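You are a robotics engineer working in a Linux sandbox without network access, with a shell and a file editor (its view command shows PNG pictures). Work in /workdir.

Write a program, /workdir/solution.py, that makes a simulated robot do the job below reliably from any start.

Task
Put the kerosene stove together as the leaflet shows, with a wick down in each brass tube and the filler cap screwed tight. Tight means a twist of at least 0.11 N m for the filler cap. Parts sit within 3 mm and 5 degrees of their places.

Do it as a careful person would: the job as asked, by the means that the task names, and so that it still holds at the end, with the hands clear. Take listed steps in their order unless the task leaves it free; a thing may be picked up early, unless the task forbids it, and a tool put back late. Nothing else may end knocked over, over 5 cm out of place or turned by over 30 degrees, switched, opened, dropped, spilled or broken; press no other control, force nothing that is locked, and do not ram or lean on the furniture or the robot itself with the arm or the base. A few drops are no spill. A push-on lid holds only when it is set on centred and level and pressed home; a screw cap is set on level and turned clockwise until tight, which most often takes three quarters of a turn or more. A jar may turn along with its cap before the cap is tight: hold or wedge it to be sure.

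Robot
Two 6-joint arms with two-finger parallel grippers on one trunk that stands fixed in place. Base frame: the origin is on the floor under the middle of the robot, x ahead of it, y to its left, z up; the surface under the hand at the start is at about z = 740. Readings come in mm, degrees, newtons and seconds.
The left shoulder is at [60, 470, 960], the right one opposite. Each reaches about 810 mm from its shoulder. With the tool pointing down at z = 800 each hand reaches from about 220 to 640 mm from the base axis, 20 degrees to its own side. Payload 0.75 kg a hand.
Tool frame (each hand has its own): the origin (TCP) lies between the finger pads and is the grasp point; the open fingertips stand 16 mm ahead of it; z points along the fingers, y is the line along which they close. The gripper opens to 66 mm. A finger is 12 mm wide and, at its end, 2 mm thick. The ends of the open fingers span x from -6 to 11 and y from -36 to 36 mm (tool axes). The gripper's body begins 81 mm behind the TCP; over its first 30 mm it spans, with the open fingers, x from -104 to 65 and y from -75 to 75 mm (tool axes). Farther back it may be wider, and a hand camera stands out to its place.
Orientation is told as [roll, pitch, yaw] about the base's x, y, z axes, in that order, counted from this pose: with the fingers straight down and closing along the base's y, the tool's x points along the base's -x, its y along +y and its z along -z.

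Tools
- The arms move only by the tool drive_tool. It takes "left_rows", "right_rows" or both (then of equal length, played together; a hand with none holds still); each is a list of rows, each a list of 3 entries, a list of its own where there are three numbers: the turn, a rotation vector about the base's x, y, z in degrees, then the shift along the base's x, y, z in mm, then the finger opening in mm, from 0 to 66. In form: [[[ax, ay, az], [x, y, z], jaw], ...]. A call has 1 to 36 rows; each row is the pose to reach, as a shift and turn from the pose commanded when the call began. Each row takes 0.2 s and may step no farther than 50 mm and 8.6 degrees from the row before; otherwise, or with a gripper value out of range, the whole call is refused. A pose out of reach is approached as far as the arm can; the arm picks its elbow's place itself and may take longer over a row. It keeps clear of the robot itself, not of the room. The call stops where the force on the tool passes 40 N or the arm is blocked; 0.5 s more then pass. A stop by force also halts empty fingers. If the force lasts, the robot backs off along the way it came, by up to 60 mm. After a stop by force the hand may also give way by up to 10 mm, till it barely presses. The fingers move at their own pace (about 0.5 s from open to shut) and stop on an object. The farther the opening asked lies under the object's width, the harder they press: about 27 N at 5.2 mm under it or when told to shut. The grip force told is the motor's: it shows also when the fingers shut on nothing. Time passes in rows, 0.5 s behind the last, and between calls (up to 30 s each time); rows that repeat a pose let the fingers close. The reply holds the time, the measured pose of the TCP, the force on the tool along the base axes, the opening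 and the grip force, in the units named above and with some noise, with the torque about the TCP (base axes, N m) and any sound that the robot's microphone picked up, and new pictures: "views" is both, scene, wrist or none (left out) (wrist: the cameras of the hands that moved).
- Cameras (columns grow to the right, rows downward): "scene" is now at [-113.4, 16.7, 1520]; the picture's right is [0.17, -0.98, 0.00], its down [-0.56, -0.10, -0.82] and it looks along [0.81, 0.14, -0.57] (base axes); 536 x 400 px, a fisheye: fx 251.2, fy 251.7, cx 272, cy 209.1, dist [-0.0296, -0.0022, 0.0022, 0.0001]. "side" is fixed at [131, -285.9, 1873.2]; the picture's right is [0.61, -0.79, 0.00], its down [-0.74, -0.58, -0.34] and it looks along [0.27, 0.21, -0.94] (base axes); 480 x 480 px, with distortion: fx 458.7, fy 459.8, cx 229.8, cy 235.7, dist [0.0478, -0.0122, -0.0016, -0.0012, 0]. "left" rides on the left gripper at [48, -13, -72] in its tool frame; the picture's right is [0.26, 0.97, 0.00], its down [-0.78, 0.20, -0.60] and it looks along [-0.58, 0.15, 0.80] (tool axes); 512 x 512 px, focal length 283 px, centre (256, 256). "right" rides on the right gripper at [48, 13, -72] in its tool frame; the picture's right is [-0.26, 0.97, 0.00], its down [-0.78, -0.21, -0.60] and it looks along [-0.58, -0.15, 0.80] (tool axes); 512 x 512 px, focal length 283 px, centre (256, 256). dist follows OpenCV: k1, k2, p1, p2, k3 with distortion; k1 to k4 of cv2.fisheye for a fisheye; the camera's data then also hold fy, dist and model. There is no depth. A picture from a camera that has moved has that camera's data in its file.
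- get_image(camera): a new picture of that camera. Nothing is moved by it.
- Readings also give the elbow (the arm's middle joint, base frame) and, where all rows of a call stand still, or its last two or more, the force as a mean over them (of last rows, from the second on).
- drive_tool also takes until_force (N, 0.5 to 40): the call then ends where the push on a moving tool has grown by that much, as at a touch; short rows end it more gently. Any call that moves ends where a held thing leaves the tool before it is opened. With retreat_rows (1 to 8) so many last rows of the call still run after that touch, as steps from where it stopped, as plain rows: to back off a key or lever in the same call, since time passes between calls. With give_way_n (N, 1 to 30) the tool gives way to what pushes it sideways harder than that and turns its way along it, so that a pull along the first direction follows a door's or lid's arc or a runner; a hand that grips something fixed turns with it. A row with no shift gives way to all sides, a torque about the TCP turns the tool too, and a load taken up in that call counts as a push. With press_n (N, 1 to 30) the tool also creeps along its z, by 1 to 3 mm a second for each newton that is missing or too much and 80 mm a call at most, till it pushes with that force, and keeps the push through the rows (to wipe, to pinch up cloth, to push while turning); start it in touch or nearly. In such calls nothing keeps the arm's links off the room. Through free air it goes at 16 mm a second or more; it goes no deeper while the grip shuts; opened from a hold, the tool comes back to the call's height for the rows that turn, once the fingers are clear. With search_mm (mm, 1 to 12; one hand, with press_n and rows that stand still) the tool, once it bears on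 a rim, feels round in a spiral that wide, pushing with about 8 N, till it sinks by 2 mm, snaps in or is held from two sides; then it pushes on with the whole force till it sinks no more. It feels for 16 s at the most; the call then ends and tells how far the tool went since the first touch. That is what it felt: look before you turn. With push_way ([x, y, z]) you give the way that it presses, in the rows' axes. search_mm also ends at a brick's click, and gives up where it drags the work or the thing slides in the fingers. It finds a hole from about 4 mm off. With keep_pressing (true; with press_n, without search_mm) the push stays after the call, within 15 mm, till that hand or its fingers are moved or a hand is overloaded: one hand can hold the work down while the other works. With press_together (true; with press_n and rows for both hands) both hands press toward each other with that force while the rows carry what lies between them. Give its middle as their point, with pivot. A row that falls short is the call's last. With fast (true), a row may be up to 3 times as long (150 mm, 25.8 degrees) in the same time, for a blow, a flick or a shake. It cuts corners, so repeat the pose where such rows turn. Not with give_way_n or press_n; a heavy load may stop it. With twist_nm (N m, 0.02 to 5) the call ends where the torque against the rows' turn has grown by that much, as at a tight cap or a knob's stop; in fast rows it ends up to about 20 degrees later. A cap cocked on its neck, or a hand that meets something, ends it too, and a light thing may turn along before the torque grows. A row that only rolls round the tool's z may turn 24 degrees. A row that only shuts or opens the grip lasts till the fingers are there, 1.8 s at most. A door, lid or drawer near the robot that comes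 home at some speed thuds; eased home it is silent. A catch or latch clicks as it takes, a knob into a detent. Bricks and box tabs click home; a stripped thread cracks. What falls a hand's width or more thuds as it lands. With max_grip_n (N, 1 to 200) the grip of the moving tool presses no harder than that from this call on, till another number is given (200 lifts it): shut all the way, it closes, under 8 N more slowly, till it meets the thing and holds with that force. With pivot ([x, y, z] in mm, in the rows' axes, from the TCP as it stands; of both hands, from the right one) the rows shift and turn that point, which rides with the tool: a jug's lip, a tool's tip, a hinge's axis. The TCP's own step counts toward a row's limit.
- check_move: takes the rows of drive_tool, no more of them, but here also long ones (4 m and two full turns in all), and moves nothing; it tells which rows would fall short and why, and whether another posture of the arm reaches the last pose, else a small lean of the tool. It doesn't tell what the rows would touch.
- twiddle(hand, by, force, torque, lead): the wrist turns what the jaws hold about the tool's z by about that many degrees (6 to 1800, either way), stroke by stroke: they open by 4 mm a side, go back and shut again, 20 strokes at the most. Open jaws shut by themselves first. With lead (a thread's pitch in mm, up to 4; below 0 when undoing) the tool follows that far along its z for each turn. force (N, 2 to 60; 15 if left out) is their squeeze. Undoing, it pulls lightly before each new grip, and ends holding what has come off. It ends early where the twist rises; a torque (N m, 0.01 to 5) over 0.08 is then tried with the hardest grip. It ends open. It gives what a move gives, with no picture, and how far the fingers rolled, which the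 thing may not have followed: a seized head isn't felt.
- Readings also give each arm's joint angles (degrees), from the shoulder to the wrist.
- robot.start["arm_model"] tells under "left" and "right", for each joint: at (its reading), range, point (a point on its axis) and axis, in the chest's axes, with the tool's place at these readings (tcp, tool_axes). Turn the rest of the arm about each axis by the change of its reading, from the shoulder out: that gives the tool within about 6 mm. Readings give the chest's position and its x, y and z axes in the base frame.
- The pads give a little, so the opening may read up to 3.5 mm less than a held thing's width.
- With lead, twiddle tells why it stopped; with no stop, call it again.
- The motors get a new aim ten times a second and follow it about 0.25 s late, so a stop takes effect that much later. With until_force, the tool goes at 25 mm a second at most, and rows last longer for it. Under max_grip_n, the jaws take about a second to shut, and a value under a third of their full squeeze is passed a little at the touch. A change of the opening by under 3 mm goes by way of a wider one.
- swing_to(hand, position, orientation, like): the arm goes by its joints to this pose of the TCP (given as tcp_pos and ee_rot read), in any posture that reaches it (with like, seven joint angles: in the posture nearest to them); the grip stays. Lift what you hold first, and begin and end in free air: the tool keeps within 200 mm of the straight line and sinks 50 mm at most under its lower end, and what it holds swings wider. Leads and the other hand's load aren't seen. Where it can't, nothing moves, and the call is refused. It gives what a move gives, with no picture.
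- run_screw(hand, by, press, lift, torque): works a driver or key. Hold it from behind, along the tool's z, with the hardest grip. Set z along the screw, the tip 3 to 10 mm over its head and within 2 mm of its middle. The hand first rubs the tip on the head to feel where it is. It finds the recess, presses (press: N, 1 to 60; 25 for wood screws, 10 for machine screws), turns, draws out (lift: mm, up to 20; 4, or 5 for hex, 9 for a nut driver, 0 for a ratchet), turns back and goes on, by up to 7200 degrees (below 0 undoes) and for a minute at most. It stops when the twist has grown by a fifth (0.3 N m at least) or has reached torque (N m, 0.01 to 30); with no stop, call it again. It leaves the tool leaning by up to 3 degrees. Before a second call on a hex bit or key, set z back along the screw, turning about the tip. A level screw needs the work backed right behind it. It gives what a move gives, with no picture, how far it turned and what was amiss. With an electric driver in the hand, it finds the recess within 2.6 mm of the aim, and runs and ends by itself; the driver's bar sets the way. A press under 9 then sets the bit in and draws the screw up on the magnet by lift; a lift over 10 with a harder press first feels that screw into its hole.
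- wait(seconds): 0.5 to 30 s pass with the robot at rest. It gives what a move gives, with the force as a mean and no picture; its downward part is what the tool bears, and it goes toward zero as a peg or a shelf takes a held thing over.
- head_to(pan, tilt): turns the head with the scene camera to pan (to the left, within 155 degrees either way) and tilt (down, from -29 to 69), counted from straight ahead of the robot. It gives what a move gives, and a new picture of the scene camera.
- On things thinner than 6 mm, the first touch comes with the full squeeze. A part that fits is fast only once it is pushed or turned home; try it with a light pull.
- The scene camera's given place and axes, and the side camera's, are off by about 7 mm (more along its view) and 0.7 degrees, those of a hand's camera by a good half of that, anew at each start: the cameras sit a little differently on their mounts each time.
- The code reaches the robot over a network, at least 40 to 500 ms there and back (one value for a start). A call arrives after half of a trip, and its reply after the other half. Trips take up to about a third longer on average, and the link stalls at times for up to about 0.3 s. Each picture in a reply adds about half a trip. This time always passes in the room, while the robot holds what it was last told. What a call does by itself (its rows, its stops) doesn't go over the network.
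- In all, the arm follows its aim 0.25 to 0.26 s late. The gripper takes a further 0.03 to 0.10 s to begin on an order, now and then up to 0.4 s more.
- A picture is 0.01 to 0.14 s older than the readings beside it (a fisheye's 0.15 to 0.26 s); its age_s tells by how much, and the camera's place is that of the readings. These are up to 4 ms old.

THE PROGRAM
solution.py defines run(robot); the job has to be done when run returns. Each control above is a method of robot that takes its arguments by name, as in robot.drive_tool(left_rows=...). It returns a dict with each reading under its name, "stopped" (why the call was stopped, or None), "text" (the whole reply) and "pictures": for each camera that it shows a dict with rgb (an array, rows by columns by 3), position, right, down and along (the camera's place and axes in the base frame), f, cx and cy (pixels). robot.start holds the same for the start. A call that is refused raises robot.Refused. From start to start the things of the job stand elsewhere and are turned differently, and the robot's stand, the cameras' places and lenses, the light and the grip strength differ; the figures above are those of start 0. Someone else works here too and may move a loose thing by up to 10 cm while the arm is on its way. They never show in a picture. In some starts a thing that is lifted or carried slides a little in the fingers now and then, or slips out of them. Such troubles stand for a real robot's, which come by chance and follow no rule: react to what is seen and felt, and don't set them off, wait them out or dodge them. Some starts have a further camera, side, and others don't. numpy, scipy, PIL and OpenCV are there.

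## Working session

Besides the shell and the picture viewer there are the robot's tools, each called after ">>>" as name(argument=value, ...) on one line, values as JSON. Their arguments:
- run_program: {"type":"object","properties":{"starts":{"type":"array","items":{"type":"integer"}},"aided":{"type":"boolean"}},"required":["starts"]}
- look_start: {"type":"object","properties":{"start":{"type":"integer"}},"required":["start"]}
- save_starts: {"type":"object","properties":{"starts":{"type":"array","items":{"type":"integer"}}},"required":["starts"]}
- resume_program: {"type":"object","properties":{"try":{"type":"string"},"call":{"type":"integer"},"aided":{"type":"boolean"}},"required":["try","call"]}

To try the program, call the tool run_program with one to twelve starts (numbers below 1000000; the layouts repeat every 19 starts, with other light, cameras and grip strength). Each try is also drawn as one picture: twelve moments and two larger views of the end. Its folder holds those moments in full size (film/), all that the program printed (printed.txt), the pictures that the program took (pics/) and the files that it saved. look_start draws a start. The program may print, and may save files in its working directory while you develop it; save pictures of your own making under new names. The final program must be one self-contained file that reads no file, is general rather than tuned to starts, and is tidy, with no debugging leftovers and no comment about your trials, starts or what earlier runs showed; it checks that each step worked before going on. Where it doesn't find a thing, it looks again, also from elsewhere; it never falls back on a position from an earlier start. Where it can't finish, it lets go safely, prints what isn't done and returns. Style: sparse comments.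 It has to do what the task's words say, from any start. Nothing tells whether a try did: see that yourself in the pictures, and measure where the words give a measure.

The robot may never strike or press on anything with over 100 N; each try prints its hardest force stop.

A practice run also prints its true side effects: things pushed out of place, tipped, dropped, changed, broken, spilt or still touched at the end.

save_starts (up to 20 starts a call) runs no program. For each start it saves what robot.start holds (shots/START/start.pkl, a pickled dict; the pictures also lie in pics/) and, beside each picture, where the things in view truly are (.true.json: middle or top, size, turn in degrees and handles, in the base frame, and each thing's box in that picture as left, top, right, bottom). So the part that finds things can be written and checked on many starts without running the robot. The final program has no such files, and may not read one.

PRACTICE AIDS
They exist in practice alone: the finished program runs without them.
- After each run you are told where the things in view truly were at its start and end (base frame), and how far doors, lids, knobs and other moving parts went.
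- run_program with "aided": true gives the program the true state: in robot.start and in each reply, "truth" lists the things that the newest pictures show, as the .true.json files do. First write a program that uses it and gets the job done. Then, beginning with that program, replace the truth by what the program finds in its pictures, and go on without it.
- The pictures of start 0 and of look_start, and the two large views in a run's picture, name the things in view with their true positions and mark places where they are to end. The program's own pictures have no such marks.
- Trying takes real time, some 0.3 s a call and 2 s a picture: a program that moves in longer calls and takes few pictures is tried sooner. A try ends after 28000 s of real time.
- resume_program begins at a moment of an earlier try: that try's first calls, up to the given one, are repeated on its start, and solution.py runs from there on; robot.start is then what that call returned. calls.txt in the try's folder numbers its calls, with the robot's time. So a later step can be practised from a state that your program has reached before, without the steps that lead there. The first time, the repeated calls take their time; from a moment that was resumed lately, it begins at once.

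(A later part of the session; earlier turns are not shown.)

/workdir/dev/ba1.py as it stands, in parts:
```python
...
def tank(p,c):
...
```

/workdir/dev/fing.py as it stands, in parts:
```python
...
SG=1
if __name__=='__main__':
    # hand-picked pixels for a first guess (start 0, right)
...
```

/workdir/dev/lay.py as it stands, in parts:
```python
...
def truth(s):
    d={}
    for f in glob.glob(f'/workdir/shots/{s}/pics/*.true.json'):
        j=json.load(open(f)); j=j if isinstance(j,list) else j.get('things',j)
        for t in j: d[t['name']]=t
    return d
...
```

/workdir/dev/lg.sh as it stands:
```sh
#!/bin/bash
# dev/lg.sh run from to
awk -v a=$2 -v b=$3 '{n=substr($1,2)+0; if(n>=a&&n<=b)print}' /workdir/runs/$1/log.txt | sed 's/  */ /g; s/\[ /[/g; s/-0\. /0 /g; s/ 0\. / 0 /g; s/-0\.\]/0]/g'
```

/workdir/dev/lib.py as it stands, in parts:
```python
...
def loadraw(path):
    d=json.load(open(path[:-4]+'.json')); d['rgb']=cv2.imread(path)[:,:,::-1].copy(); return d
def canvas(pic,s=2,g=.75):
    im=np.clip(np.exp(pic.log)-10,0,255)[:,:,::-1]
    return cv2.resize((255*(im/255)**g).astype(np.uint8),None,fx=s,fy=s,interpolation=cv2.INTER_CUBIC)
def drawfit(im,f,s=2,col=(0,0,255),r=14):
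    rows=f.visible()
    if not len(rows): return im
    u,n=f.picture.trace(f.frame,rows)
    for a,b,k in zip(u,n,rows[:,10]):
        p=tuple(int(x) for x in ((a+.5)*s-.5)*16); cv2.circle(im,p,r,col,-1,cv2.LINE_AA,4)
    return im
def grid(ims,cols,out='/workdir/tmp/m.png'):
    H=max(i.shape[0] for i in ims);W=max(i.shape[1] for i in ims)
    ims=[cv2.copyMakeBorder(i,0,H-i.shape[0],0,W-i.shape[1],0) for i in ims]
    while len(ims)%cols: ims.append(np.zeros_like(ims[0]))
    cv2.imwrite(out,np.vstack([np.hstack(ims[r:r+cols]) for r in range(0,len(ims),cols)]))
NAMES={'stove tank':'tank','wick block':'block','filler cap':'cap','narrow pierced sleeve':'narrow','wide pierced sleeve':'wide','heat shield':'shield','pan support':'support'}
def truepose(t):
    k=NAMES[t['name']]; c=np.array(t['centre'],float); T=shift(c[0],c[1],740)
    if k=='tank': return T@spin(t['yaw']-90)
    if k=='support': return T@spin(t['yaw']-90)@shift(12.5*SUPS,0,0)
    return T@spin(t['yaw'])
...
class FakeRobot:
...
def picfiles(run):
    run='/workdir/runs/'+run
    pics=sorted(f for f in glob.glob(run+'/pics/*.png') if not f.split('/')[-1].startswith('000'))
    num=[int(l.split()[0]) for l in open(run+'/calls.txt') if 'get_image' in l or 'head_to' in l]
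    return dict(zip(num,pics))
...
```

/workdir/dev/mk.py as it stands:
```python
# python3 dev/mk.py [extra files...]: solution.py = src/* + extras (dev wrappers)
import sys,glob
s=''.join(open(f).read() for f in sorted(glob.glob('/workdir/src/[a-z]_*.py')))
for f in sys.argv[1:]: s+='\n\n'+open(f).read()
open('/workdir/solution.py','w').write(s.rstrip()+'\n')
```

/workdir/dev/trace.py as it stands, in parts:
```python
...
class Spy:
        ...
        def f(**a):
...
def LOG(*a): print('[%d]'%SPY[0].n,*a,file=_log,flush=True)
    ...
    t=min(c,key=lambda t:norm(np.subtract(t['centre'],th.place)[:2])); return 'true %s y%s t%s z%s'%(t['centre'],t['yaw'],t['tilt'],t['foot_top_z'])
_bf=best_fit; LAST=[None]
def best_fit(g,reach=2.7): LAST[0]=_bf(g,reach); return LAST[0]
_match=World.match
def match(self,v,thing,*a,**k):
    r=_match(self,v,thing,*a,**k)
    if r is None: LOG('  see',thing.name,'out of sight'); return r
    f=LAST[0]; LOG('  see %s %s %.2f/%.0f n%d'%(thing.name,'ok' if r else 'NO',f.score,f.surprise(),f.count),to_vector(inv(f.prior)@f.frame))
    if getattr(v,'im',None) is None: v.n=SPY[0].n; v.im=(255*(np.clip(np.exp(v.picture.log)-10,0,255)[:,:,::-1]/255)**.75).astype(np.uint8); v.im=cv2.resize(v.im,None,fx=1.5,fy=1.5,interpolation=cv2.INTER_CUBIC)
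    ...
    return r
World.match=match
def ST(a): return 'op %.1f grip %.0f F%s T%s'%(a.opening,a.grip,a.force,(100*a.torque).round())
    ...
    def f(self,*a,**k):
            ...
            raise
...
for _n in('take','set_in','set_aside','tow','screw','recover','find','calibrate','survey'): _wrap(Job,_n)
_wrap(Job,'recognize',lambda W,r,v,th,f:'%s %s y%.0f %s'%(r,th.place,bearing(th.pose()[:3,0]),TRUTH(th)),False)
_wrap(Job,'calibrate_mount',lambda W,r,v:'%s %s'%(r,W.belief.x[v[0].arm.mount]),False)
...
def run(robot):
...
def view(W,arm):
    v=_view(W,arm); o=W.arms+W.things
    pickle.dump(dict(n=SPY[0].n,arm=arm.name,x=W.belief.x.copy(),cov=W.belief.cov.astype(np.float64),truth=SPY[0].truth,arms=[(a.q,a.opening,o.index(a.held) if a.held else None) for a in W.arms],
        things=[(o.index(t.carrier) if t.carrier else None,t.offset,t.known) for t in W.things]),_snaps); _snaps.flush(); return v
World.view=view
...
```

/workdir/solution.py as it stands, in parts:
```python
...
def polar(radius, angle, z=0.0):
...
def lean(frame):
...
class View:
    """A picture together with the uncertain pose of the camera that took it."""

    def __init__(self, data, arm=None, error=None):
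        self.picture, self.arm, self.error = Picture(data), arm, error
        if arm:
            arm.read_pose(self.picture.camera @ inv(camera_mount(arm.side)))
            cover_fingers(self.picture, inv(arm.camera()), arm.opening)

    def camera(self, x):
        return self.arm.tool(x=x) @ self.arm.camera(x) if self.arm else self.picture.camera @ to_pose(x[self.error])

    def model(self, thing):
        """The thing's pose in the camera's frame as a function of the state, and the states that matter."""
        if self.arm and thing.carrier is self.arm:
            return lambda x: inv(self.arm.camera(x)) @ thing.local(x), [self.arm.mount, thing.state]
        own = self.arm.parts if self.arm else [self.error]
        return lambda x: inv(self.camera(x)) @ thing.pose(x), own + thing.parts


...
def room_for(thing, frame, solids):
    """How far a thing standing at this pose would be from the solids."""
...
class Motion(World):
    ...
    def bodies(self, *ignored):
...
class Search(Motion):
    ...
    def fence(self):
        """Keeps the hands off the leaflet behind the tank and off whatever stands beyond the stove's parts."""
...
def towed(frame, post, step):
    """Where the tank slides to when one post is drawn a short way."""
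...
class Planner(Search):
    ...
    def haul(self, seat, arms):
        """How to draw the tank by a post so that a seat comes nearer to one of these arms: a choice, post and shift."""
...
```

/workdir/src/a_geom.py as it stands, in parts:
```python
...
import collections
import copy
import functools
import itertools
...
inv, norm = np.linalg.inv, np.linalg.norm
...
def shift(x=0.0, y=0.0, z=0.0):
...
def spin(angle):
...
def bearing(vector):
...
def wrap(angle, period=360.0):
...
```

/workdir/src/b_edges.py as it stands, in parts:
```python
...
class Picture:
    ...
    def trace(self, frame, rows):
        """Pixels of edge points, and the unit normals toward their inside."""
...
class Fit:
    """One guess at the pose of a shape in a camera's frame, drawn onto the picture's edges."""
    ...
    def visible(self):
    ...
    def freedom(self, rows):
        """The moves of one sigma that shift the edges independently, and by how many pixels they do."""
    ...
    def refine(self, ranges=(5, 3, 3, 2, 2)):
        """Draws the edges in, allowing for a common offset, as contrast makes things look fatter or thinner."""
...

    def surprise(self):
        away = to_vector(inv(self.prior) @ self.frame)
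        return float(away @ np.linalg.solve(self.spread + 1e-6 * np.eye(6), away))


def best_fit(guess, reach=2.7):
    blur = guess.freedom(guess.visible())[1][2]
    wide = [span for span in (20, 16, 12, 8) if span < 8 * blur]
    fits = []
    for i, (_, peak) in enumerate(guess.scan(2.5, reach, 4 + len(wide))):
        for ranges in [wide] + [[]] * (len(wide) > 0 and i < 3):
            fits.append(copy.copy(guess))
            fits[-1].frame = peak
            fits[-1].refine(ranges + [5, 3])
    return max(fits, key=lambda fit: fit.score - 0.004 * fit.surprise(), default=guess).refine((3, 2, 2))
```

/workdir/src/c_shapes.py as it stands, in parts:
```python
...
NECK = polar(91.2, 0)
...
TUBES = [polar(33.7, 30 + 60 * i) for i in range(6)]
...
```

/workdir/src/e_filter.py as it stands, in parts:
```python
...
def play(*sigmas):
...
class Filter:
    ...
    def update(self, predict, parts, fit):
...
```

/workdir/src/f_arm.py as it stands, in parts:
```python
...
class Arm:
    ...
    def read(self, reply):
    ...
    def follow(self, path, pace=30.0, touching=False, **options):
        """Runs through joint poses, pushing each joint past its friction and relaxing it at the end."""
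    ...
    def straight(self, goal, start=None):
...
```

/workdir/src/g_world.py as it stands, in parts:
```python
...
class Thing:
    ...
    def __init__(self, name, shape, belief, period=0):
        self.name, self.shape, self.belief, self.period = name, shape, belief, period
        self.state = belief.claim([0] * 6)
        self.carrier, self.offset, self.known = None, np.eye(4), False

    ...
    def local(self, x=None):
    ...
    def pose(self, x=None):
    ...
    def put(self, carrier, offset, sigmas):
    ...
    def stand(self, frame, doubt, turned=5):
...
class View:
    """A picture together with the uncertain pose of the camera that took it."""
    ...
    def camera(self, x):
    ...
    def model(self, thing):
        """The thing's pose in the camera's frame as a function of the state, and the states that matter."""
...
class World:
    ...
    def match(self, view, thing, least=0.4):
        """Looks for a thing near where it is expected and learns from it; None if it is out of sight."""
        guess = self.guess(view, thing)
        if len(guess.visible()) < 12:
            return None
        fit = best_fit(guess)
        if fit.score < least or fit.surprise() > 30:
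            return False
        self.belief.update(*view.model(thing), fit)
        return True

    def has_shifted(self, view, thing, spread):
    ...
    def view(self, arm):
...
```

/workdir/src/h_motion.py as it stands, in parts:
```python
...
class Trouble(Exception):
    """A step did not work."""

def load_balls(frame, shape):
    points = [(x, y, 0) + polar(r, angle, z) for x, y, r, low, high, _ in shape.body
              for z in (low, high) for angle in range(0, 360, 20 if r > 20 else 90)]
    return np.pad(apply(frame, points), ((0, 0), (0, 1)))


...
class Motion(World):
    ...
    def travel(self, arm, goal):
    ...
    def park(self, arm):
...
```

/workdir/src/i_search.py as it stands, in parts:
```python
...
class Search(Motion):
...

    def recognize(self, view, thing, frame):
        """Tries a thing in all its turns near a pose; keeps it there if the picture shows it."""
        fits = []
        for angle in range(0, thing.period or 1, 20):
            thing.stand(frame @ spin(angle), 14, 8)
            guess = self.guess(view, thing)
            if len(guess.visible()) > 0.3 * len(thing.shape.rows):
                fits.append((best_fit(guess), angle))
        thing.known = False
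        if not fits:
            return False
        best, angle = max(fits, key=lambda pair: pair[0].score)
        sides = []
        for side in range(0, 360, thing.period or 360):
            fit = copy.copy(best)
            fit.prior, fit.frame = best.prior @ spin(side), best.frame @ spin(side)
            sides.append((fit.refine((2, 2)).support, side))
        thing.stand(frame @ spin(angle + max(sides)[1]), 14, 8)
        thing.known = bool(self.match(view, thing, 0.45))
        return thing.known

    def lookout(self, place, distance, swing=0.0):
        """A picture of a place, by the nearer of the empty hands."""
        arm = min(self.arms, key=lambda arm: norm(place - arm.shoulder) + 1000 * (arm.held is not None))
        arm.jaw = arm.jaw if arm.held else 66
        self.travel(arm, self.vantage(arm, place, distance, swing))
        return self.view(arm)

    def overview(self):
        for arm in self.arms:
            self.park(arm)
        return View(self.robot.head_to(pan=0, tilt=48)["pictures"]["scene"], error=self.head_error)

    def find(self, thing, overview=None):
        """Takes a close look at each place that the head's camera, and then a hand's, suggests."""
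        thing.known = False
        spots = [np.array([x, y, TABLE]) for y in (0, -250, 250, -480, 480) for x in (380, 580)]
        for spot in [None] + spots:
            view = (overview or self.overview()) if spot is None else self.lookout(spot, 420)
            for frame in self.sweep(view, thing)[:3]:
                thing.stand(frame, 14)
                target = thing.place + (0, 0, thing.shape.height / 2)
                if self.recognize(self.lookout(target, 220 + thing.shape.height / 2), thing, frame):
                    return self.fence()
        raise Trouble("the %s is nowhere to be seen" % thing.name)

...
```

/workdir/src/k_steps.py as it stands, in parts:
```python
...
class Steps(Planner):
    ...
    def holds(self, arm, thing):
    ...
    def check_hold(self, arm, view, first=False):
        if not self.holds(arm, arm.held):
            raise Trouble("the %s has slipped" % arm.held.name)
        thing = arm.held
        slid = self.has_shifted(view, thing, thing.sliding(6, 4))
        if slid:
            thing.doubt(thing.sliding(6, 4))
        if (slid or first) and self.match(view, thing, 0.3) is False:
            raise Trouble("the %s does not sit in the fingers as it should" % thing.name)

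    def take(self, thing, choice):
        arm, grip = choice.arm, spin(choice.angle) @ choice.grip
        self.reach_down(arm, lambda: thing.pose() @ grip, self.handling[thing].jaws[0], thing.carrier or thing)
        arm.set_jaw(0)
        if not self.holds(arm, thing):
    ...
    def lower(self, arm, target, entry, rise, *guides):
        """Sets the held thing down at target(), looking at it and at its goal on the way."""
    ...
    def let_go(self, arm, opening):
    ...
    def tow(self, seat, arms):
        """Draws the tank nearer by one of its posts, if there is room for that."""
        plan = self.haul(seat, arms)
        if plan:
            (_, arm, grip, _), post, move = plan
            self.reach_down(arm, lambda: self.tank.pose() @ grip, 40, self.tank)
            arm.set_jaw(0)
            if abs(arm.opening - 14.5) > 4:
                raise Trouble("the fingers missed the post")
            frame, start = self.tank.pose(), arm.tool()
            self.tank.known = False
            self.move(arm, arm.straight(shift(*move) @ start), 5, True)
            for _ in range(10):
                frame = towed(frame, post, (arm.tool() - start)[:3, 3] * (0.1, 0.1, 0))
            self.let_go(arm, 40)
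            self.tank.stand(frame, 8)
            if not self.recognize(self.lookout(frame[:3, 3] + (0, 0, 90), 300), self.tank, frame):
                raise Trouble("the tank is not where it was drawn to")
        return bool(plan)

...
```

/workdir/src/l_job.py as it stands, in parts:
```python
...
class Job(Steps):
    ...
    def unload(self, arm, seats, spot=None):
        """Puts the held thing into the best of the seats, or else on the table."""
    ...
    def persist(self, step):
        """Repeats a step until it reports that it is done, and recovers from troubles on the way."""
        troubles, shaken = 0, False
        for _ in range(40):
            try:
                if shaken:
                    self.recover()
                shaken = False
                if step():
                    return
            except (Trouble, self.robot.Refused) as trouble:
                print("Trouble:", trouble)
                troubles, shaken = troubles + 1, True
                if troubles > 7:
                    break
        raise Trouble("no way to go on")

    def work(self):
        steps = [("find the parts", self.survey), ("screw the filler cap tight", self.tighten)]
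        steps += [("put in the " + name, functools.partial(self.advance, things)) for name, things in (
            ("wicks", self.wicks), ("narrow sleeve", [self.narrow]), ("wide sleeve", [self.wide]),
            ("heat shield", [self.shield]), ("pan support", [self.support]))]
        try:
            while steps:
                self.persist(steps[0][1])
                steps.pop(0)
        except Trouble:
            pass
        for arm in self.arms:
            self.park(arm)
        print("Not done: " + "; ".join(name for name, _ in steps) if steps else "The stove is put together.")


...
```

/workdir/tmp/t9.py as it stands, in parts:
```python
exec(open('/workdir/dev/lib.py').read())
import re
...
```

View /workdir/start0/pics/000_scene.png

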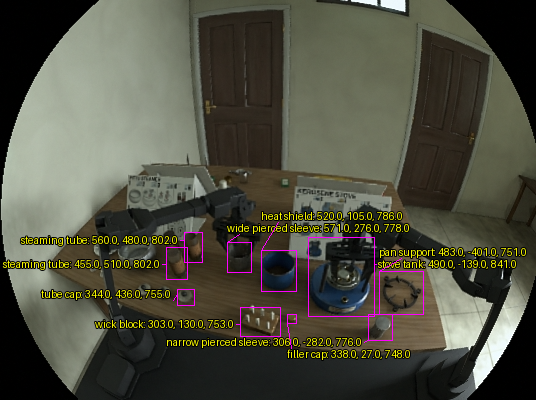

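```bash
cd /workdir && python3 - <<'E'
import re
p='src/i_search.py'; s=open(p).read()
a=s.index('    def recognize('); b=s.index('    def lookout(')
s=s[:a]+'''    def recognize(self, view, thing, frame):
        """Tries a thing in all its turns near a pose; keeps it there if the picture shows it."""
        fits = []
        for angle in (0, 20, -20, 90) if thing is self.block else (0,):
            thing.stand(frame @ spin(angle), 14, 8)
            guess = self.guess(view, thing)
            if len(guess.visible()) > 0.2 * len(thing.shape.rows):
                fits.append(best_fit(guess))
        thing.known = False
        if not fits:
            return False
        best = max(fits, key=Fit.merit)
        if thing.period:
            best = max((best.turned(angle) for angle in range(0, thing.period, 5)), key=Fit.merit)
            best = max((best.turned(angle) for angle in range(0, 360, thing.period)), key=Fit.merit)
        thing.stand(frame @ spin(bearing((inv(frame) @ view.camera(self.belief.x) @ best.frame)[:3, 0])), 14, 2)
        thing.known = bool(self.match(view, thing, 0.45))
        return thing.known

'''+s[b:]
open(p,'w').write(s)
p='src/b_edges.py'; s=open(p).read()
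s=s.replace('''    def surprise(self):''','''    def turned(self, angle):
        other = copy.copy(self)
        other.prior = other.frame = self.frame @ spin(angle)
        other.spread = play(0.3, 0.3, 3, 1, 1, 1)
        return other.refine((5, 3, 2))

    def merit(self):
        """Edges that are found speak for a fit, and those that are missing against it."""
        return self.support - 0.35 * self.count

    def surprise(self):''')
open(p,'w').write(s)
E
cat > tmp/t10.py <<'E'
exec(open('/workdir/dev/lib.py').read())
ims=[]
for run,n,T,k in(('018_start17',600,(436,-123,53),5),('018_start17',616,(436,-123,53),5),('018_start14',507,(447,-39,-87),5)):
  for off in(130,40,75):
    P=picfiles(run); n=min((m for m in P if 'scene' not in P[m]),key=lambda m:abs(m-n)); W=Job(FakeRobot(int(run[9:]))); a=W.arms['left' in P[n]]; v=View(loadraw(P[n]),a)
    F=shift(T[0],T[1],740)@spin(T[2]-90); W.tank.stand(F,3)
    W.cap.put(W.tank,shift(*NECK[:2],59),[0]*6)
    for w,t in zip(W.wicks,TUBES): w.put(W.tank,shift(*t[:2],72),[0]*6)
    for t in(W.narrow,W.wide,W.shield): t.put(W.tank,shift(z=92),[0]*6)
    t0=time.time(); r=W.recognize(v,W.tank,F@spin(off)); t1=time.time(); W.tank.known=True; f=best_fit(W.guess(v,W.tank)); print(n,r,f.score,f.count,T[2],bearing(W.tank.pose()[:3,0])+90,t1-t0,time.time()-t1)
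  ims.append(drawfit(canvas(v.picture,1.5),f,1.5,(0,255,0))[:560])
grid(ims,2)
E
python3 tmp/t10.py; ls tmp/*.py | head -40
```

```text
600 True 0.6537590057928881 475 53 174.33666045544948 6.047918319702148 0.12847614288330078
600 True 0.6546034448960718 475 53 174.4096527704417 3.9545702934265137 0.11623883247375488
600 True 0.6537012204421064 475 53 174.31988785871533 7.406675577163696 0.24201440811157227
616 True 0.6415563247096356 481 53 173.81503593006397 7.353704452514648 0.11445879936218262
616 True 0.641530585183757 481 53 174.2724143538817 3.3580102920532227 0.12539100646972656
616 True 0.6414135492298657 481 53 174.26344859674285 3.4584033489227295 0.11809253692626953
506 True 0.6070825893954799 585 -87 -89.87590755954719 3.5320186614990234 0.11452317237854004
506 True 0.6060746015032322 585 -87 -89.88463074571686 4.538311243057251 0.11266899108886719
506 True 0.6070487469192009 585 -87 -89.87693157307802 3.592355728149414 0.19016075134277344
tmp/sw.py
tmp/t1.py
tmp/t10.py
tmp/t2.py
tmp/t3.py
tmp/t4.py
tmp/t5.py
tmp/t6.py
tmp/t7.py
tmp/t8.py
tmp/t9.py
```

View /workdir/tmp/m.png

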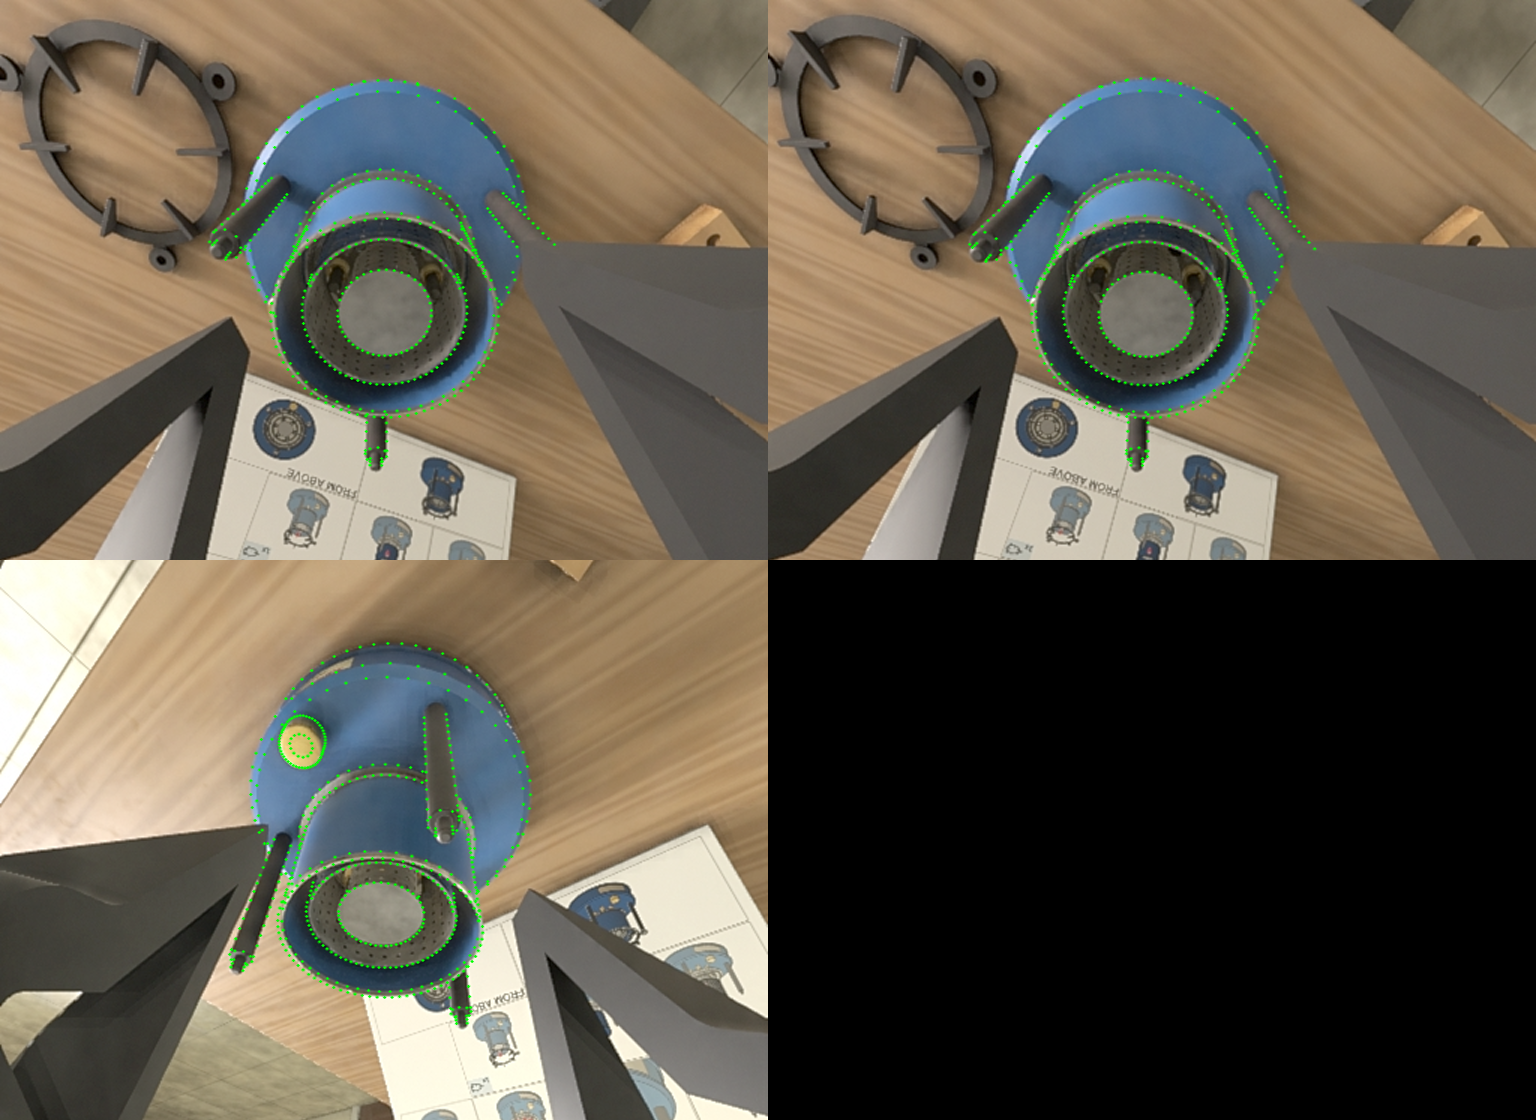

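```bash
cd /workdir && python3 - <<'E'
p='src/i_search.py'; s=open(p).read()
a=s.index('    def recognize('); b=s.index('    def lookout(')
s=s[:a]+'''    def recognize(self, view, thing, frame, heading):
        """Tries a thing in all its turns near a pose, and keeps it if it shows; the former heading breaks a tie."""
        def facing(fit):
            return bearing((view.camera(self.belief.x) @ fit.frame)[:3, 0])

        fits = []
        for angle in (0, 20, -20, 90) if thing is self.block else (0,):
            thing.stand(frame @ spin(angle), 14, 8)
            guess = self.guess(view, thing)
            if len(guess.visible()) > 0.2 * len(thing.shape.rows):
                fits.append(best_fit(guess))
        thing.known = False
        if not fits:
            return False
        best = max(fits, key=Fit.merit)
        if thing.period:
            best = max(map(best.turned, range(0, thing.period, 5)), key=Fit.merit)
            best = max(map(best.turned, range(0, 360, thing.period)),
                       key=lambda fit: fit.merit() - abs(wrap(facing(fit) - heading)) / 25)
        thing.stand(shift(*frame[:3, 3]) @ spin(facing(best)), 14, 2)
        thing.known = bool(self.match(view, thing, 0.45))
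        return thing.known

'''+s[b:]
s=s.replace('''        thing.known = False
        spots = [np.array''','''        thing.known, heading = False, bearing(thing.pose()[:3, 0])
        spots = [np.array''')
s=s.replace("220 + thing.shape.height / 2), thing, frame):","220 + thing.shape.height / 2), thing, frame, heading):")
s=s.replace('''        raise Trouble("the %s is nowhere to be seen" % thing.name)''','''        raise Lost("the %s is nowhere to be seen" % thing.name)''')
open(p,'w').write(s)
p='src/h_motion.py'; s=open(p).read()
s=s.replace('''def load_balls(''','''class Lost(Trouble):
    """A search of the whole table was in vain."""


def load_balls(''')
open(p,'w').write(s)
p='src/k_steps.py'; s=open(p).read()
s=s.replace('''            if not self.recognize(self.lookout(frame[:3, 3] + (0, 0, 90), 300), self.tank, frame):
''','''            view = self.lookout(frame[:3, 3] + (0, 0, 90), 300)
            if not self.recognize(view, self.tank, frame, bearing(frame[:3, 0])):
''')
s=s.replace('''        thing = arm.held
        self.lower(arm, lambda: spot, 0, 20)
        thing.stand(thing.pose(), 2, 2)
        self.let_go(arm, self.handling[thing].jaws[2])
''','''        thing = arm.held
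        try:
            self.lower(arm, lambda: spot, 0, 20)
        except Trouble:
            if not self.holds(arm, thing):
                raise
            self.travel(arm, shift(z=20) @ spot @ inv(thing.local()))
            arm.follow(arm.straight(spot @ inv(thing.local())), 5, True)
        thing.stand(thing.pose(), 2, 2)
        self.let_go(arm, self.handling[thing].jaws[2])
''')
open(p,'w').write(s)
p='src/l_job.py'; s=open(p).read()
s=s.replace("troubles, shaken = troubles + 1, True","troubles, shaken = troubles + 1 + 3 * isinstance(trouble, Lost), True")
s=s.replace('''        for arm in self.arms:
            self.park(arm)
        print(''','''        self.withdraw()
        print(''')
s=s.replace('''    def work(self):''','''    def withdraw(self):
        """Puts down what is still held and takes the hands away."""
        for arm in sorted(self.arms, key=lambda arm: not arm.held):
            with contextlib.suppress(Trouble, self.robot.Refused):
                if arm.held:
                    self.unload(arm, [])
            with contextlib.suppress(Trouble, self.robot.Refused):
                if arm.jaw == 0:
                    self.let_go(arm, min(arm.opening + 12, 66))
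                self.park(arm)

    def work(self):''')
open(p,'w').write(s)
p='src/a_geom.py'; s=open(p).read()
s=s.replace("import copy\n","import contextlib\nimport copy\n")
open(p,'w').write(s)
p='dev/trace.py'; s=open(p).read()
s=s.replace("lambda W,r,v,th,f:","lambda W,r,v,th,f,h:")
s=s.replace("things=[(o.index","seated=[(o.index(t),[k for k,q in enumerate(W.handling[t].seats) if q is m][0]) for t,m in W.seated.items()],bands=[(a.band,a.band_cov,a.aim,a.jaw,a.shoulder) for a in W.arms],bounds=(W.bounds,W.edge,W.turned,W.tight),\n        things=[(o.index")
open(p,'w').write(s)
E
sed -i 's/F@spin(off))/F@spin(off),T[2]-90+20)/' tmp/t10.py; python3 tmp/t10.py; cat tmp/t9.py | head -30; ls runs
```

```text
600 True 0.6443274343788447 492 53 54.41197384654798 3.406737804412842 0.10470986366271973
600 True 0.6546034448960718 475 53 174.4096527704417 3.3275771141052246 0.11071085929870605
600 True 0.6425822486516438 492 53 54.39961471874251 3.625685930252075 0.15212440490722656
616 True 0.6415563247096356 481 53 173.81503593006397 3.531012773513794 0.13204312324523926
616 True 0.6282905776681569 492 53 54.282857444462344 3.4490017890930176 0.15426063537597656
616 True 0.62826566248105 492 53 54.27483669991426 3.6510348320007324 0.13759875297546387
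506 True 0.6070825893954799 585 -87 -89.87590755954719 3.313032865524292 0.13709044456481934
506 True 0.6060746015032322 585 -87 -89.88463074571686 3.6540169715881348 0.16035151481628418
506 True 0.6070487469192009 585 -87 -89.87693157307802 3.6436119079589844 0.15347933769226074
exec(open('/workdir/dev/lib.py').read())
import re
for r in (8,0,14,17):
    run=f'/workdir/runs/018_start{r}'; L=open(run+'/log.txt').read().split('\n')
    pics=sorted(f for f in glob.glob(run+'/pics/*.png') if not f.split('/')[-1].startswith('000'))
    calls=[l for l in open(run+'/calls.txt') if 'get_image' in l or 'head_to' in l]
    num=[int(re.match(r'\s*(\d+)',l).group(1)) for l in calls]; assert len(num)==len(pics),(len(num),len(pics))
    P=dict(zip(num,pics)); mounts=[np.array(re.search(r'True \[(.*)\]',l).group(1).split(),float) for l in L if '= calibrate_mount' in l]
    cur=None; out=[]
    for l in L:
        m=re.search(r'TAKE (\S+).* <\S+ (\w+) t(\d+)',l)
        if m: cur=(m.group(2),int(m.group(3))) if m.group(1)=='wick' else None; out.append([])
        if cur and '= check_hold' in l and len(out[-1])<4:
            n=int(l[1:l.index(']')]); pic=Picture(loadraw(P[n])); side=1 if cur[0]=='right' else -1
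            cam=camera_mount(side)@to_pose(mounts[side<0]); cover_fingers(pic,inv(cam),8.3)
            fr=inv(cam)@inv(grasp((0,0,48),cur[1])); ray=unit(inv(fr)[:3,3]-(0,0,25)); S=np.diag([1,1,0,2,2,2.])**2; Pj=np.eye(6); Pj[3:,3:]-=np.outer(ray,ray); Pj[0,0]=1
            S=Pj@np.diag([1,.01,0,2,2,2.])**2@Pj.T; res=[]
            for rad in np.arange(4.2,5.3,.05):
                sh=Shape([wall(MIDDLE,rad,6,40,20,PALE)]); f=best_fit(Fit(pic,sh,fr,S,False)); rows=f.visible(); px,nr=pic.trace(f.frame,rows)
                res.append((saturate(pic.strength(px[None],nr,rows[:,10].astype(int),.7,False)*.3).mean(),rad))
            out[-1].append('%.2f'%max(res)[1])
    print(r,[' '.join(o) for o in out if o])
002_start16
003_start0
004_start0
005_start0
006_start0
008_start1
009_start1
010_start0
010_start1
011_start10
011_start13
011_start16
011_start2
011_start4
011_start7
012_start0
012_start8
013_start0
013_start5
013_start8
014_start11
014_start14
014_start8
015_start14
015_start5
015_start8
016_start14
016_start5
016_start8
017_start5
018_start0
018_start14
018_start17
018_start8
```

```bash
cd /workdir && python3 - <<'E'
p='src/i_search.py'; s=open(p).read()
s=s.replace("def recognize(self, view, thing, frame, heading):","def recognize(self, view, thing, frame):")
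s=s.replace("the former heading breaks a tie","its last heading breaks a tie")
s=s.replace('''@ fit.frame)[:3, 0])

        fits = []''','''@ fit.frame)[:3, 0])

        def rank(fit):
            return fit.merit() - (0 if thing.heading is None else abs(wrap(facing(fit) - thing.heading)) / 12)

        fits = []''')
s=s.replace('''range(0, 360, thing.period)),
                       key=lambda fit: fit.merit() - abs(wrap(facing(fit) - heading)) / 25)''','''range(0, 360, thing.period)), key=rank)''')
s=s.replace("thing.known, heading = False, bearing(thing.pose()[:3, 0])","thing.known = False")
s=s.replace("thing, frame, heading):","thing, frame):")
open(p,'w').write(s)
p='src/k_steps.py'; s=open(p).read()
s=s.replace('''            view = self.lookout(frame[:3, 3] + (0, 0, 90), 300)
            if not self.recognize(view, self.tank, frame, bearing(frame[:3, 0])):
''','''            if not self.recognize(self.lookout(frame[:3, 3] + (0, 0, 90), 300), self.tank, frame):
''')
open(p,'w').write(s)
p='src/g_world.py'; s=open(p).read()
s=s.replace("self.carrier, self.offset, self.known = None, np.eye(4), False","self.carrier, self.offset, self.known, self.heading = None, np.eye(4), False, None")
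s=s.replace('''        self.belief.update(*view.model(thing), fit)
        return True''','''        self.belief.update(*view.model(thing), fit)
        thing.heading = bearing(thing.pose()[:3, 0])
        return True''')
open(p,'w').write(s)
p='dev/trace.py'; s=open(p).read()
s=s.replace("lambda W,r,v,th,f,h:","lambda W,r,v,th,f:")
open(p,'w').write(s)
E
sed -i 's/r=W.recognize(v,W.tank,F@spin(off),T\[2\]-90+20)/W.tank.heading=T[2]-70; r=W.recognize(v,W.tank,F@spin(off))/' tmp/t10.py; python3 tmp/t10.py
cat > tmp/t11.py <<'E'
exec(open('/workdir/dev/lib.py').read())
# replay the survey's recognize pictures of run 018
for r in (8,0,14,17):
    run='018_start%d'%r; P=picfiles(run); o=''
    for l in open('/workdir/runs/'+run+'/log.txt'):
        m=re.match(r'\[(\d+)\]\s+= recognize True \[(.*?)\] y(\S+) true',l)
        if m and int(m.group(1))<60:
            n=int(m.group(1)); p=np.array(m.group(2).split(),float); y=float(m.group(3)); name=prev
            W=Job(FakeRobot(r)); th=[t for t in W.things if t.name==name][0]; v=View(loadraw(P[n]),W.arms['left' in P[n]])
            t0=time.time(); ok=W.recognize(v,th,shift(p[0]+8,p[1]-8,740)@spin(y+(14 if th is W.block else 47)))
            o+='%s %s d%.0f y%.0f %.1fs | '%(name[:6],ok,norm(th.place-p),wrap(bearing(th.pose()[:3,0])-y,360 if th is W.tank else th.period or 1),time.time()-t0)
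        m=re.match(r'\[\d+\]\s+see (.*) ok',l)
        if m: prev=m.group(1)
    print(r,o)
E
python3 tmp/t11.py
```

```text
600 True 0.6443274343788447 492 53 54.41197384654798 4.088710069656372 0.16100573539733887
600 True 0.6546034448960718 475 53 174.4096527704417 4.883247375488281 0.17508244514465332
600 True 0.6425822486516438 492 53 54.39961471874251 3.437106132507324 0.10263752937316895
616 True 0.6415563247096356 481 53 173.81503593006397 4.100040674209595 0.22451543807983398
616 True 0.6282905776681569 492 53 54.282857444462344 6.000604152679443 0.29989051818847656
616 True 0.62826566248105 492 53 54.27483669991426 4.619898319244385 0.12362170219421387
506 True 0.6070825893954799 585 -87 -89.87590755954719 5.175919055938721 0.10700631141662598
506 True 0.6060746015032322 585 -87 -89.88463074571686 4.199846982955933 0.11306095123291016
506 True 0.6070487469192009 585 -87 -89.87693157307802 7.953023433685303 0.23470139503479004
8 tank True d8 y-0 3.8s | heat s True d4 y-0 1.8s | wick b True d5 y-1 5.5s | pan su True d8 y-1 5.7s | wide s True d7 y-0 2.3s | narrow True d7 y-0 1.1s | filler True d8 y-0 0.9s | 
0 tank True d3 y2 3.2s | heat s True d2 y-0 1.3s | wick b True d9 y5 5.0s | pan su True d6 y-0 3.3s | wide s True d10 y-0 1.5s | narrow True d4 y-0 1.1s | filler True d11 y-0 0.8s | 
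14 tank True d5 y1 3.2s | heat s True d5 y-0 1.8s | wick b True d4 y1 5.2s | pan su True d6 y-0 2.8s | wide s True d8 y-0 1.7s | narrow True d8 y0 1.5s | filler True d7 y0 0.7s | 
17 tank False d11 y-1 2.4s | heat s True d5 y0 1.4s | wick b True d7 y-3 3.9s | pan su True d7 y-0 2.0s | wide s True d9 y-0 1.1s | narrow True d7 y0 0.7s | filler True d12 y-0 0.5s | tank True d11 y-0 3.1s | 
```

```bash
cd /workdir && cat > tmp/t12.py <<'E'
exec(open('/workdir/dev/lib.py').read())
_t=Fit.turned
def turned(s,a):
    f=_t(s,a); print('%d:%.0f/%d=%.0f'%(a,f.support,f.count,f.merit()),end=' '); return f
Fit.turned=turned
run,n,T='018_start17',600,(436,-123,53)
P=picfiles(run); W=Job(FakeRobot(17)); a=W.arms['left' in P[n]]; v=View(loadraw(P[n]),a)
F=shift(T[0],T[1],740)@spin(T[2]-90); W.tank.stand(F,3)
W.cap.put(W.tank,shift(*NECK[:2],59),[0]*6)
for w,t in zip(W.wicks,TUBES): w.put(W.tank,shift(*t[:2],72),[0]*6)
for t in(W.narrow,W.wide,W.shield): t.put(W.tank,shift(z=92),[0]*6)
W.tank.heading=T[2]-70; r=W.recognize(v,W.tank,F@spin(40)); print()
n=min(n for n in P if 'scene' not in P[n]); W=Job(FakeRobot(17)); v=View(loadraw(P[n]),W.arms['left' in P[n]])
os.system('dev/lg.sh 018_start17 0 %d | cut -c1-170'%n)
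l=[l for l in open('/workdir/runs/'+run+'/log.txt') if '= recognize' in l][0]; m=re.match(r'\[(\d+)\]\s+= recognize True \[(.*?)\] y(\S+) true',l); p=np.array(m.group(2).split(),float); y=float(m.group(3))
print(W.recognize(v,W.tank,shift(p[0]+8,p[1]-8,740)@spin(y+47))); f=best_fit(W.guess(v,W.tank)); print(f.score,f.surprise())
grid([drawfit(canvas(v.picture,1.5),f,1.5,(0,255,0))],1)
E
python3 tmp/t12.py
```

```text
[0] SURVEY
[5] FIND tank .
[7] see tank ok 0.68/3 n514 [-0.5 3. 1.1 -28.5 -19.9 -5. ]
[7] = recognize True [502.8 -62. 740. ] y2 true [497.0, -62.0, 841.0] y91.0 t0 z[740.0, 942.0]
[7] FIND heat shield .
0:209/489=38 5:209/490=38 10:206/491=34 15:205/492=33 20:207/492=35 25:208/497=34 30:210/509=32 35:210/505=33 40:210/511=31 45:208/498=34 50:217/491=45 55:212/487=42 60:208/480=40 65:212/481=44 70:212/478=44 75:210/484=40 80:217/485=48 85:218/510=39 90:210/518=28 95:209/535=22 100:207/544=17 105:211/557=16 110:206/565=8 115:206/563=9 0:219/485=49 120:221/548=29 240:219/507=42 
0:288/506=111 5:259/501=84 10:234/505=57 15:224/503=48 20:226/502=50 25:229/507=52 30:223/514=43 35:232/523=49 40:231/534=44 45:225/532=39 50:235/522=53 55:263/523=80 60:338/522=155 65:256/517=75 70:233/512=54 75:218/509=40 80:229/512=50 85:234/521=52 90:228/526=44 95:234/528=49 100:231/535=44 105:215/524=32 110:229/520=47 115:259/521=77 0:338/522=156 120:337/525=154 240:348/512=169 False
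0.3210768218997085 5.8423325690671595
```

View /workdir/tmp/m.png

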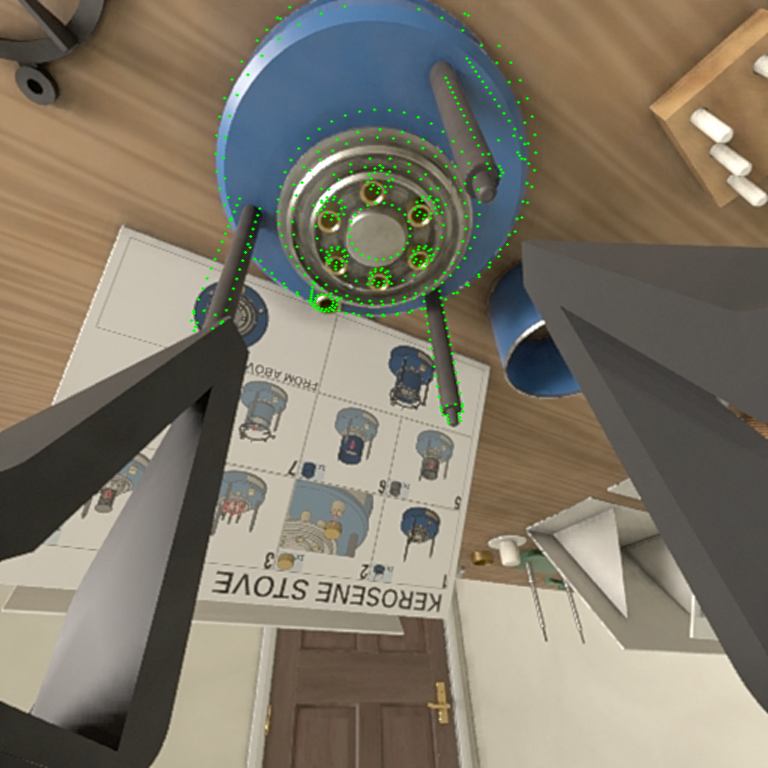

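```bash
cd /workdir && python3 - <<'E'
p='src/i_search.py'; s=open(p).read()
a=s.index('    def recognize('); b=s.index('    def lookout(')
s=s[:a]+'''    def recognize(self, view, thing, frame):
        """Tries a thing in all its turns near a pose, and keeps it if it shows; its last heading breaks a tie."""
        def guess_at(angle):
            thing.stand(shift(*frame[:3, 3]) @ spin(angle), 14, 8)
            return self.guess(view, thing)

        def facing(fit):
            return bearing((view.camera(self.belief.x) @ fit.frame)[:3, 0])

        def rank(fit):
            return fit.merit() - (0 if thing.heading is None else abs(wrap(facing(fit) - thing.heading)) / 12)

        guesses = [guess_at(bearing(frame[:3, 0]) + angle) for angle in range(0, thing.period or 1, 30)]
        best = max(map(best_fit, guesses), key=Fit.merit)
        if thing.period:
            best = max((best.turned(angle).refine([5]) for angle in range(0, thing.period, 5)), key=Fit.merit)
            best = max(best.refine(), best_fit(guess_at(facing(best))), key=Fit.merit)
            best = max((best.turned(angle).refine((2, 2)) for angle in range(0, 360, thing.period)), key=rank)
        fit = guess_at(facing(best))
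        fit.frame = best.frame
        thing.known = fit.refine((3, 2, 2)).count > 0.15 * len(fit.shape.rows) and self.accept(view, thing, fit, 0.45)
        return thing.known

'''+s[b:]
open(p,'w').write(s)
p='src/b_edges.py'; s=open(p).read()
s=s.replace("        return other.refine((5, 3, 2))\n","        return other\n")
s=s.replace('''def best_fit(guess, reach=2.7):
    blur = guess.freedom(guess.visible())[1][2]
''','''def best_fit(guess, reach=2.7):
    rows = guess.visible()
    blur = guess.freedom(rows)[1][2] if len(rows) >= 8 else 0
''')
open(p,'w').write(s)
p='src/g_world.py'; s=open(p).read()
s=s.replace('''        if len(guess.visible()) < 12:
            return None
        fit = best_fit(guess)
        if fit.score''','''        return self.accept(view, thing, best_fit(guess), least) if len(guess.visible()) >= 12 else None

    def accept(self, view, thing, fit, least):
        if fit.score''')
open(p,'w').write(s)
p='dev/trace.py'; s=open(p).read()
s=s.replace('''_bf=best_fit; LAST=[None]
def best_fit(g,reach=2.7): LAST[0]=_bf(g,reach); return LAST[0]
_match=World.match
def match(self,v,thing,*a,**k):
    r=_match(self,v,thing,*a,**k)
    if r is None: LOG('  see',thing.name,'out of sight'); return r
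    f=LAST[0]; LOG(''','''_match=World.accept
def match(self,v,thing,f,*a,**k):
    r=_match(self,v,thing,f,*a,**k)
    LOG(''').replace("World.match=match","World.accept=match")
open(p,'w').write(s)
E
python3 tmp/t10.py & python3 tmp/t11.py; wait
```

```text
600 True 0.6426413719356279 492 53 54.680080893879484 11.013242721557617 0.1191558837890625
600 True 0.6426413719356279 492 53 54.680080893879484 10.762703657150269 0.10588550567626953
600 True 0.6426690582246861 492 53 54.68258990022955 9.917961597442627 0.14398455619812012
616 True 0.6278523722098014 492 53 54.55764902165959 10.915972471237183 0.2568485736846924
616 True 0.6275747374553864 492 53 54.55371911966162 11.400549411773682 0.11489057540893555
616 True 0.6279799719256811 492 53 54.557656149767006 6.34542179107666 0.12512826919555664
506 True 0.6058483783052391 585 -87 269.82837662656596 6.788972854614258 0.15350604057312012
506 True 0.6058483783052391 585 -87 269.82837662656596 8.21914029121399 0.22775745391845703
506 True 0.60604983676665 585 -87 269.8234800738385 9.173076629638672 0.16444659233093262
8 tank True d9 y-1 8.1s | heat s True d4 y-0 1.1s | wick b True d5 y-1 7.3s | pan su True d9 y-1 5.6s | wide s True d7 y-0 1.2s | narrow True d7 y-0 0.7s | filler True d8 y-0 0.7s | 
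0 tank True d5 y1 7.5s | heat s True d2 y-0 1.5s | wick b True d6 y4 6.9s | pan su True d6 y-0 6.5s | wide s True d5 y-0 1.8s | narrow True d3 y-0 1.7s | filler True d11 y-0 1.0s | 
14 tank True d7 y0 5.0s | heat s True d5 y-0 0.8s | wick b True d4 y0 5.2s | pan su True d7 y-1 3.9s | wide s True d8 y-0 0.7s | narrow True d8 y0 0.5s | filler True d7 y0 0.4s | 
17 tank True d10 y-1 5.4s | heat s True d5 y0 1.5s | wick b True d7 y-3 7.2s | pan su True d7 y-0 4.2s | wide s True d9 y-0 0.8s | narrow True d7 y0 0.4s | filler True d12 y-0 0.6s | tank True d11 y-0 5.1s | 
```

```bash
cd /workdir && cat > dev/simplan.py <<'E'
exec(open('/workdir/dev/lib.py').read())
sys.path.insert(0,'/workdir/dev'); import lay
def D(c): return '%s%.0f'%(c.arm.name[0],180-lean(c.grip))
class Sim(Job):
    o=''
    def take(W,th,c): W.o+=D(c); th.put(c.arm,inv(spin(c.angle)@c.grip),[0]*6); c.arm.held=th
    def set_in(W,arm,seat,angle):
        th=arm.held; W.o+=' '; th.put(W.tank,shift(z=-20*(th in W.wicks))@seat,[0]*6); arm.held=None; W.seated[th]=seat
    def set_aside(W,arm,spot): W.o+='S>'; arm.held.stand(spot,1); arm.held=None
    def screw(W,c,l): W.o+='(%s/%d) '%(D(c),l)
    def tow(W,seat,arms):
        p=W.haul(seat,arms)
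        if p:
            F=W.tank.pose()
            for _ in range(10): F=towed(F,p[1],p[2]/10)
            W.tank.stand(F,1); W.o+='TOW%.0f '%norm(p[2])
        return bool(p)
    def survey(W): return True
    def recover(W): pass
    def withdraw(W): pass
    def persist(W,step): W.o+='| '; Job.persist(W,step)
def setup(n,seed=None,which='tank'):
    W=Sim(FakeRobot(n)); W.robot.Refused=KeyError; tr={NAMES[k]:truepose(t) for k,t in lay.truth(n).items() if k in NAMES}
    for k,T in tr.items(): getattr(W,k).stand(T,1)
    W.fence()
    if seed is not None:
        rng=np.random.default_rng(seed); th=getattr(W,which); T=th.pose()
        for _ in range(200):
            F=shift(*polar(rng.uniform(50,100),rng.uniform(0,360)))@T@spin(rng.uniform(-20,20))
            if room_for(th,F,W.bodies(th)+list(W.bounds.values()))>8 and F[0,3]>240: th.stand(F,1); break
    return W
if __name__=='__main__':
    import io,contextlib
    for n in range(int(sys.argv[1]),19,2):
        for which in (sys.argv[2:] or [None]):
            t=time.time(); W=setup(n,n*100+len(which) if which else None,which); p=getattr(W,which or 'tank').place
            with contextlib.redirect_stdout(io.StringIO()) as b: W.work()
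            print('%2d'%n,which or '','(%.0f,%.0f)'%tuple(p[:2]),W.o,round(time.time()-t),'' if 'together' in b.getvalue() else b.getvalue().split('\n')[0],flush=True)
E
(timeout 560 python3 dev/simplan.py 0 > tmp/s0.txt 2>&1 &  timeout 560 python3 dev/simplan.py 1 > tmp/s1.txt 2>&1; wait); cat tmp/s0.txt tmp/s1.txt; python3 dev/mk.py dev/trace.py; python3 -m pyflakes solution.py 2>&1 | head
```

```text
 0  (490,-139) | | r10 (r20/60) | r35 r35 r25 r25 r35 r15 | r15 | l0S>r0 | l0S>r0 | r0  95 
 2  (498,-13) | | l20 (l30/60) | l45 l25 l45 l35 l35 l25 | r35 | l35 | l35 | r25  41 
 4  (524,-48) | | r0S>l30 TOW70 (l20/50) | l35 l35 l25 l25 l25 l25 | r25 | l35 | l35 | r25  73 
 6  (516,-168) | | l0S>r0 (r20/60) | r15 r15 r35 r25 r25 r25 | r15 | l0S>r0 | l0S>r0 | r0  120 
 8  (481,-24) | | r0 (r30/60) | l35 l25 r35 l25 l45 l35 | r25 | l35 | l35 | r25  53 
10  (525,-80) | | l30 (r30/60) | r35 r35 r25 l45 r35 r45 | r25 | l0S>r25 | l25S>r25 | r25  87 
12  (507,17) | | l10 (l20/50) | l35 l35 l25 l35 l25 l25 | l35 | l35 | l35 | r0S>l25  47 
 1  (487,-101) | | l30 (l30/40) | l45 r35 r35 l45 r25 r25 | r15 | l0S>r0 | l0S>r0 | r0  97 
 3  (545,-99) | | l0S>r0 (r20/60) | r35 r35 r25 r25 r15 r15 | r25 | l0S>r25 | l0S>r25 | r25  101 
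 5  (463,-77) | | r20 (r30/60) | r45 r35 r45 l45 l45 l35 | r15 | l0S>r0 | l0S>r0 | r0  106 
 7  (542,-93) | | r0 (r20/60) | TOW100 l45 l45 l45 l45 l35 l35 | r25 | l15S>r25 | l25S>r25 | r25  107 
 9  (501,-93) | | l30 (l30/40) | r35 l45 l45 r35 r45 r35 | r15 | l0S>r15 | l0S>r15 | r0  93 
11  (497,29) | | l10 (l30/50) | l25 l15 l35 l35 l25 l15 | l25 | l25 | l25 | r0S>l25  50 
python3.13: No module named pyflakes
```

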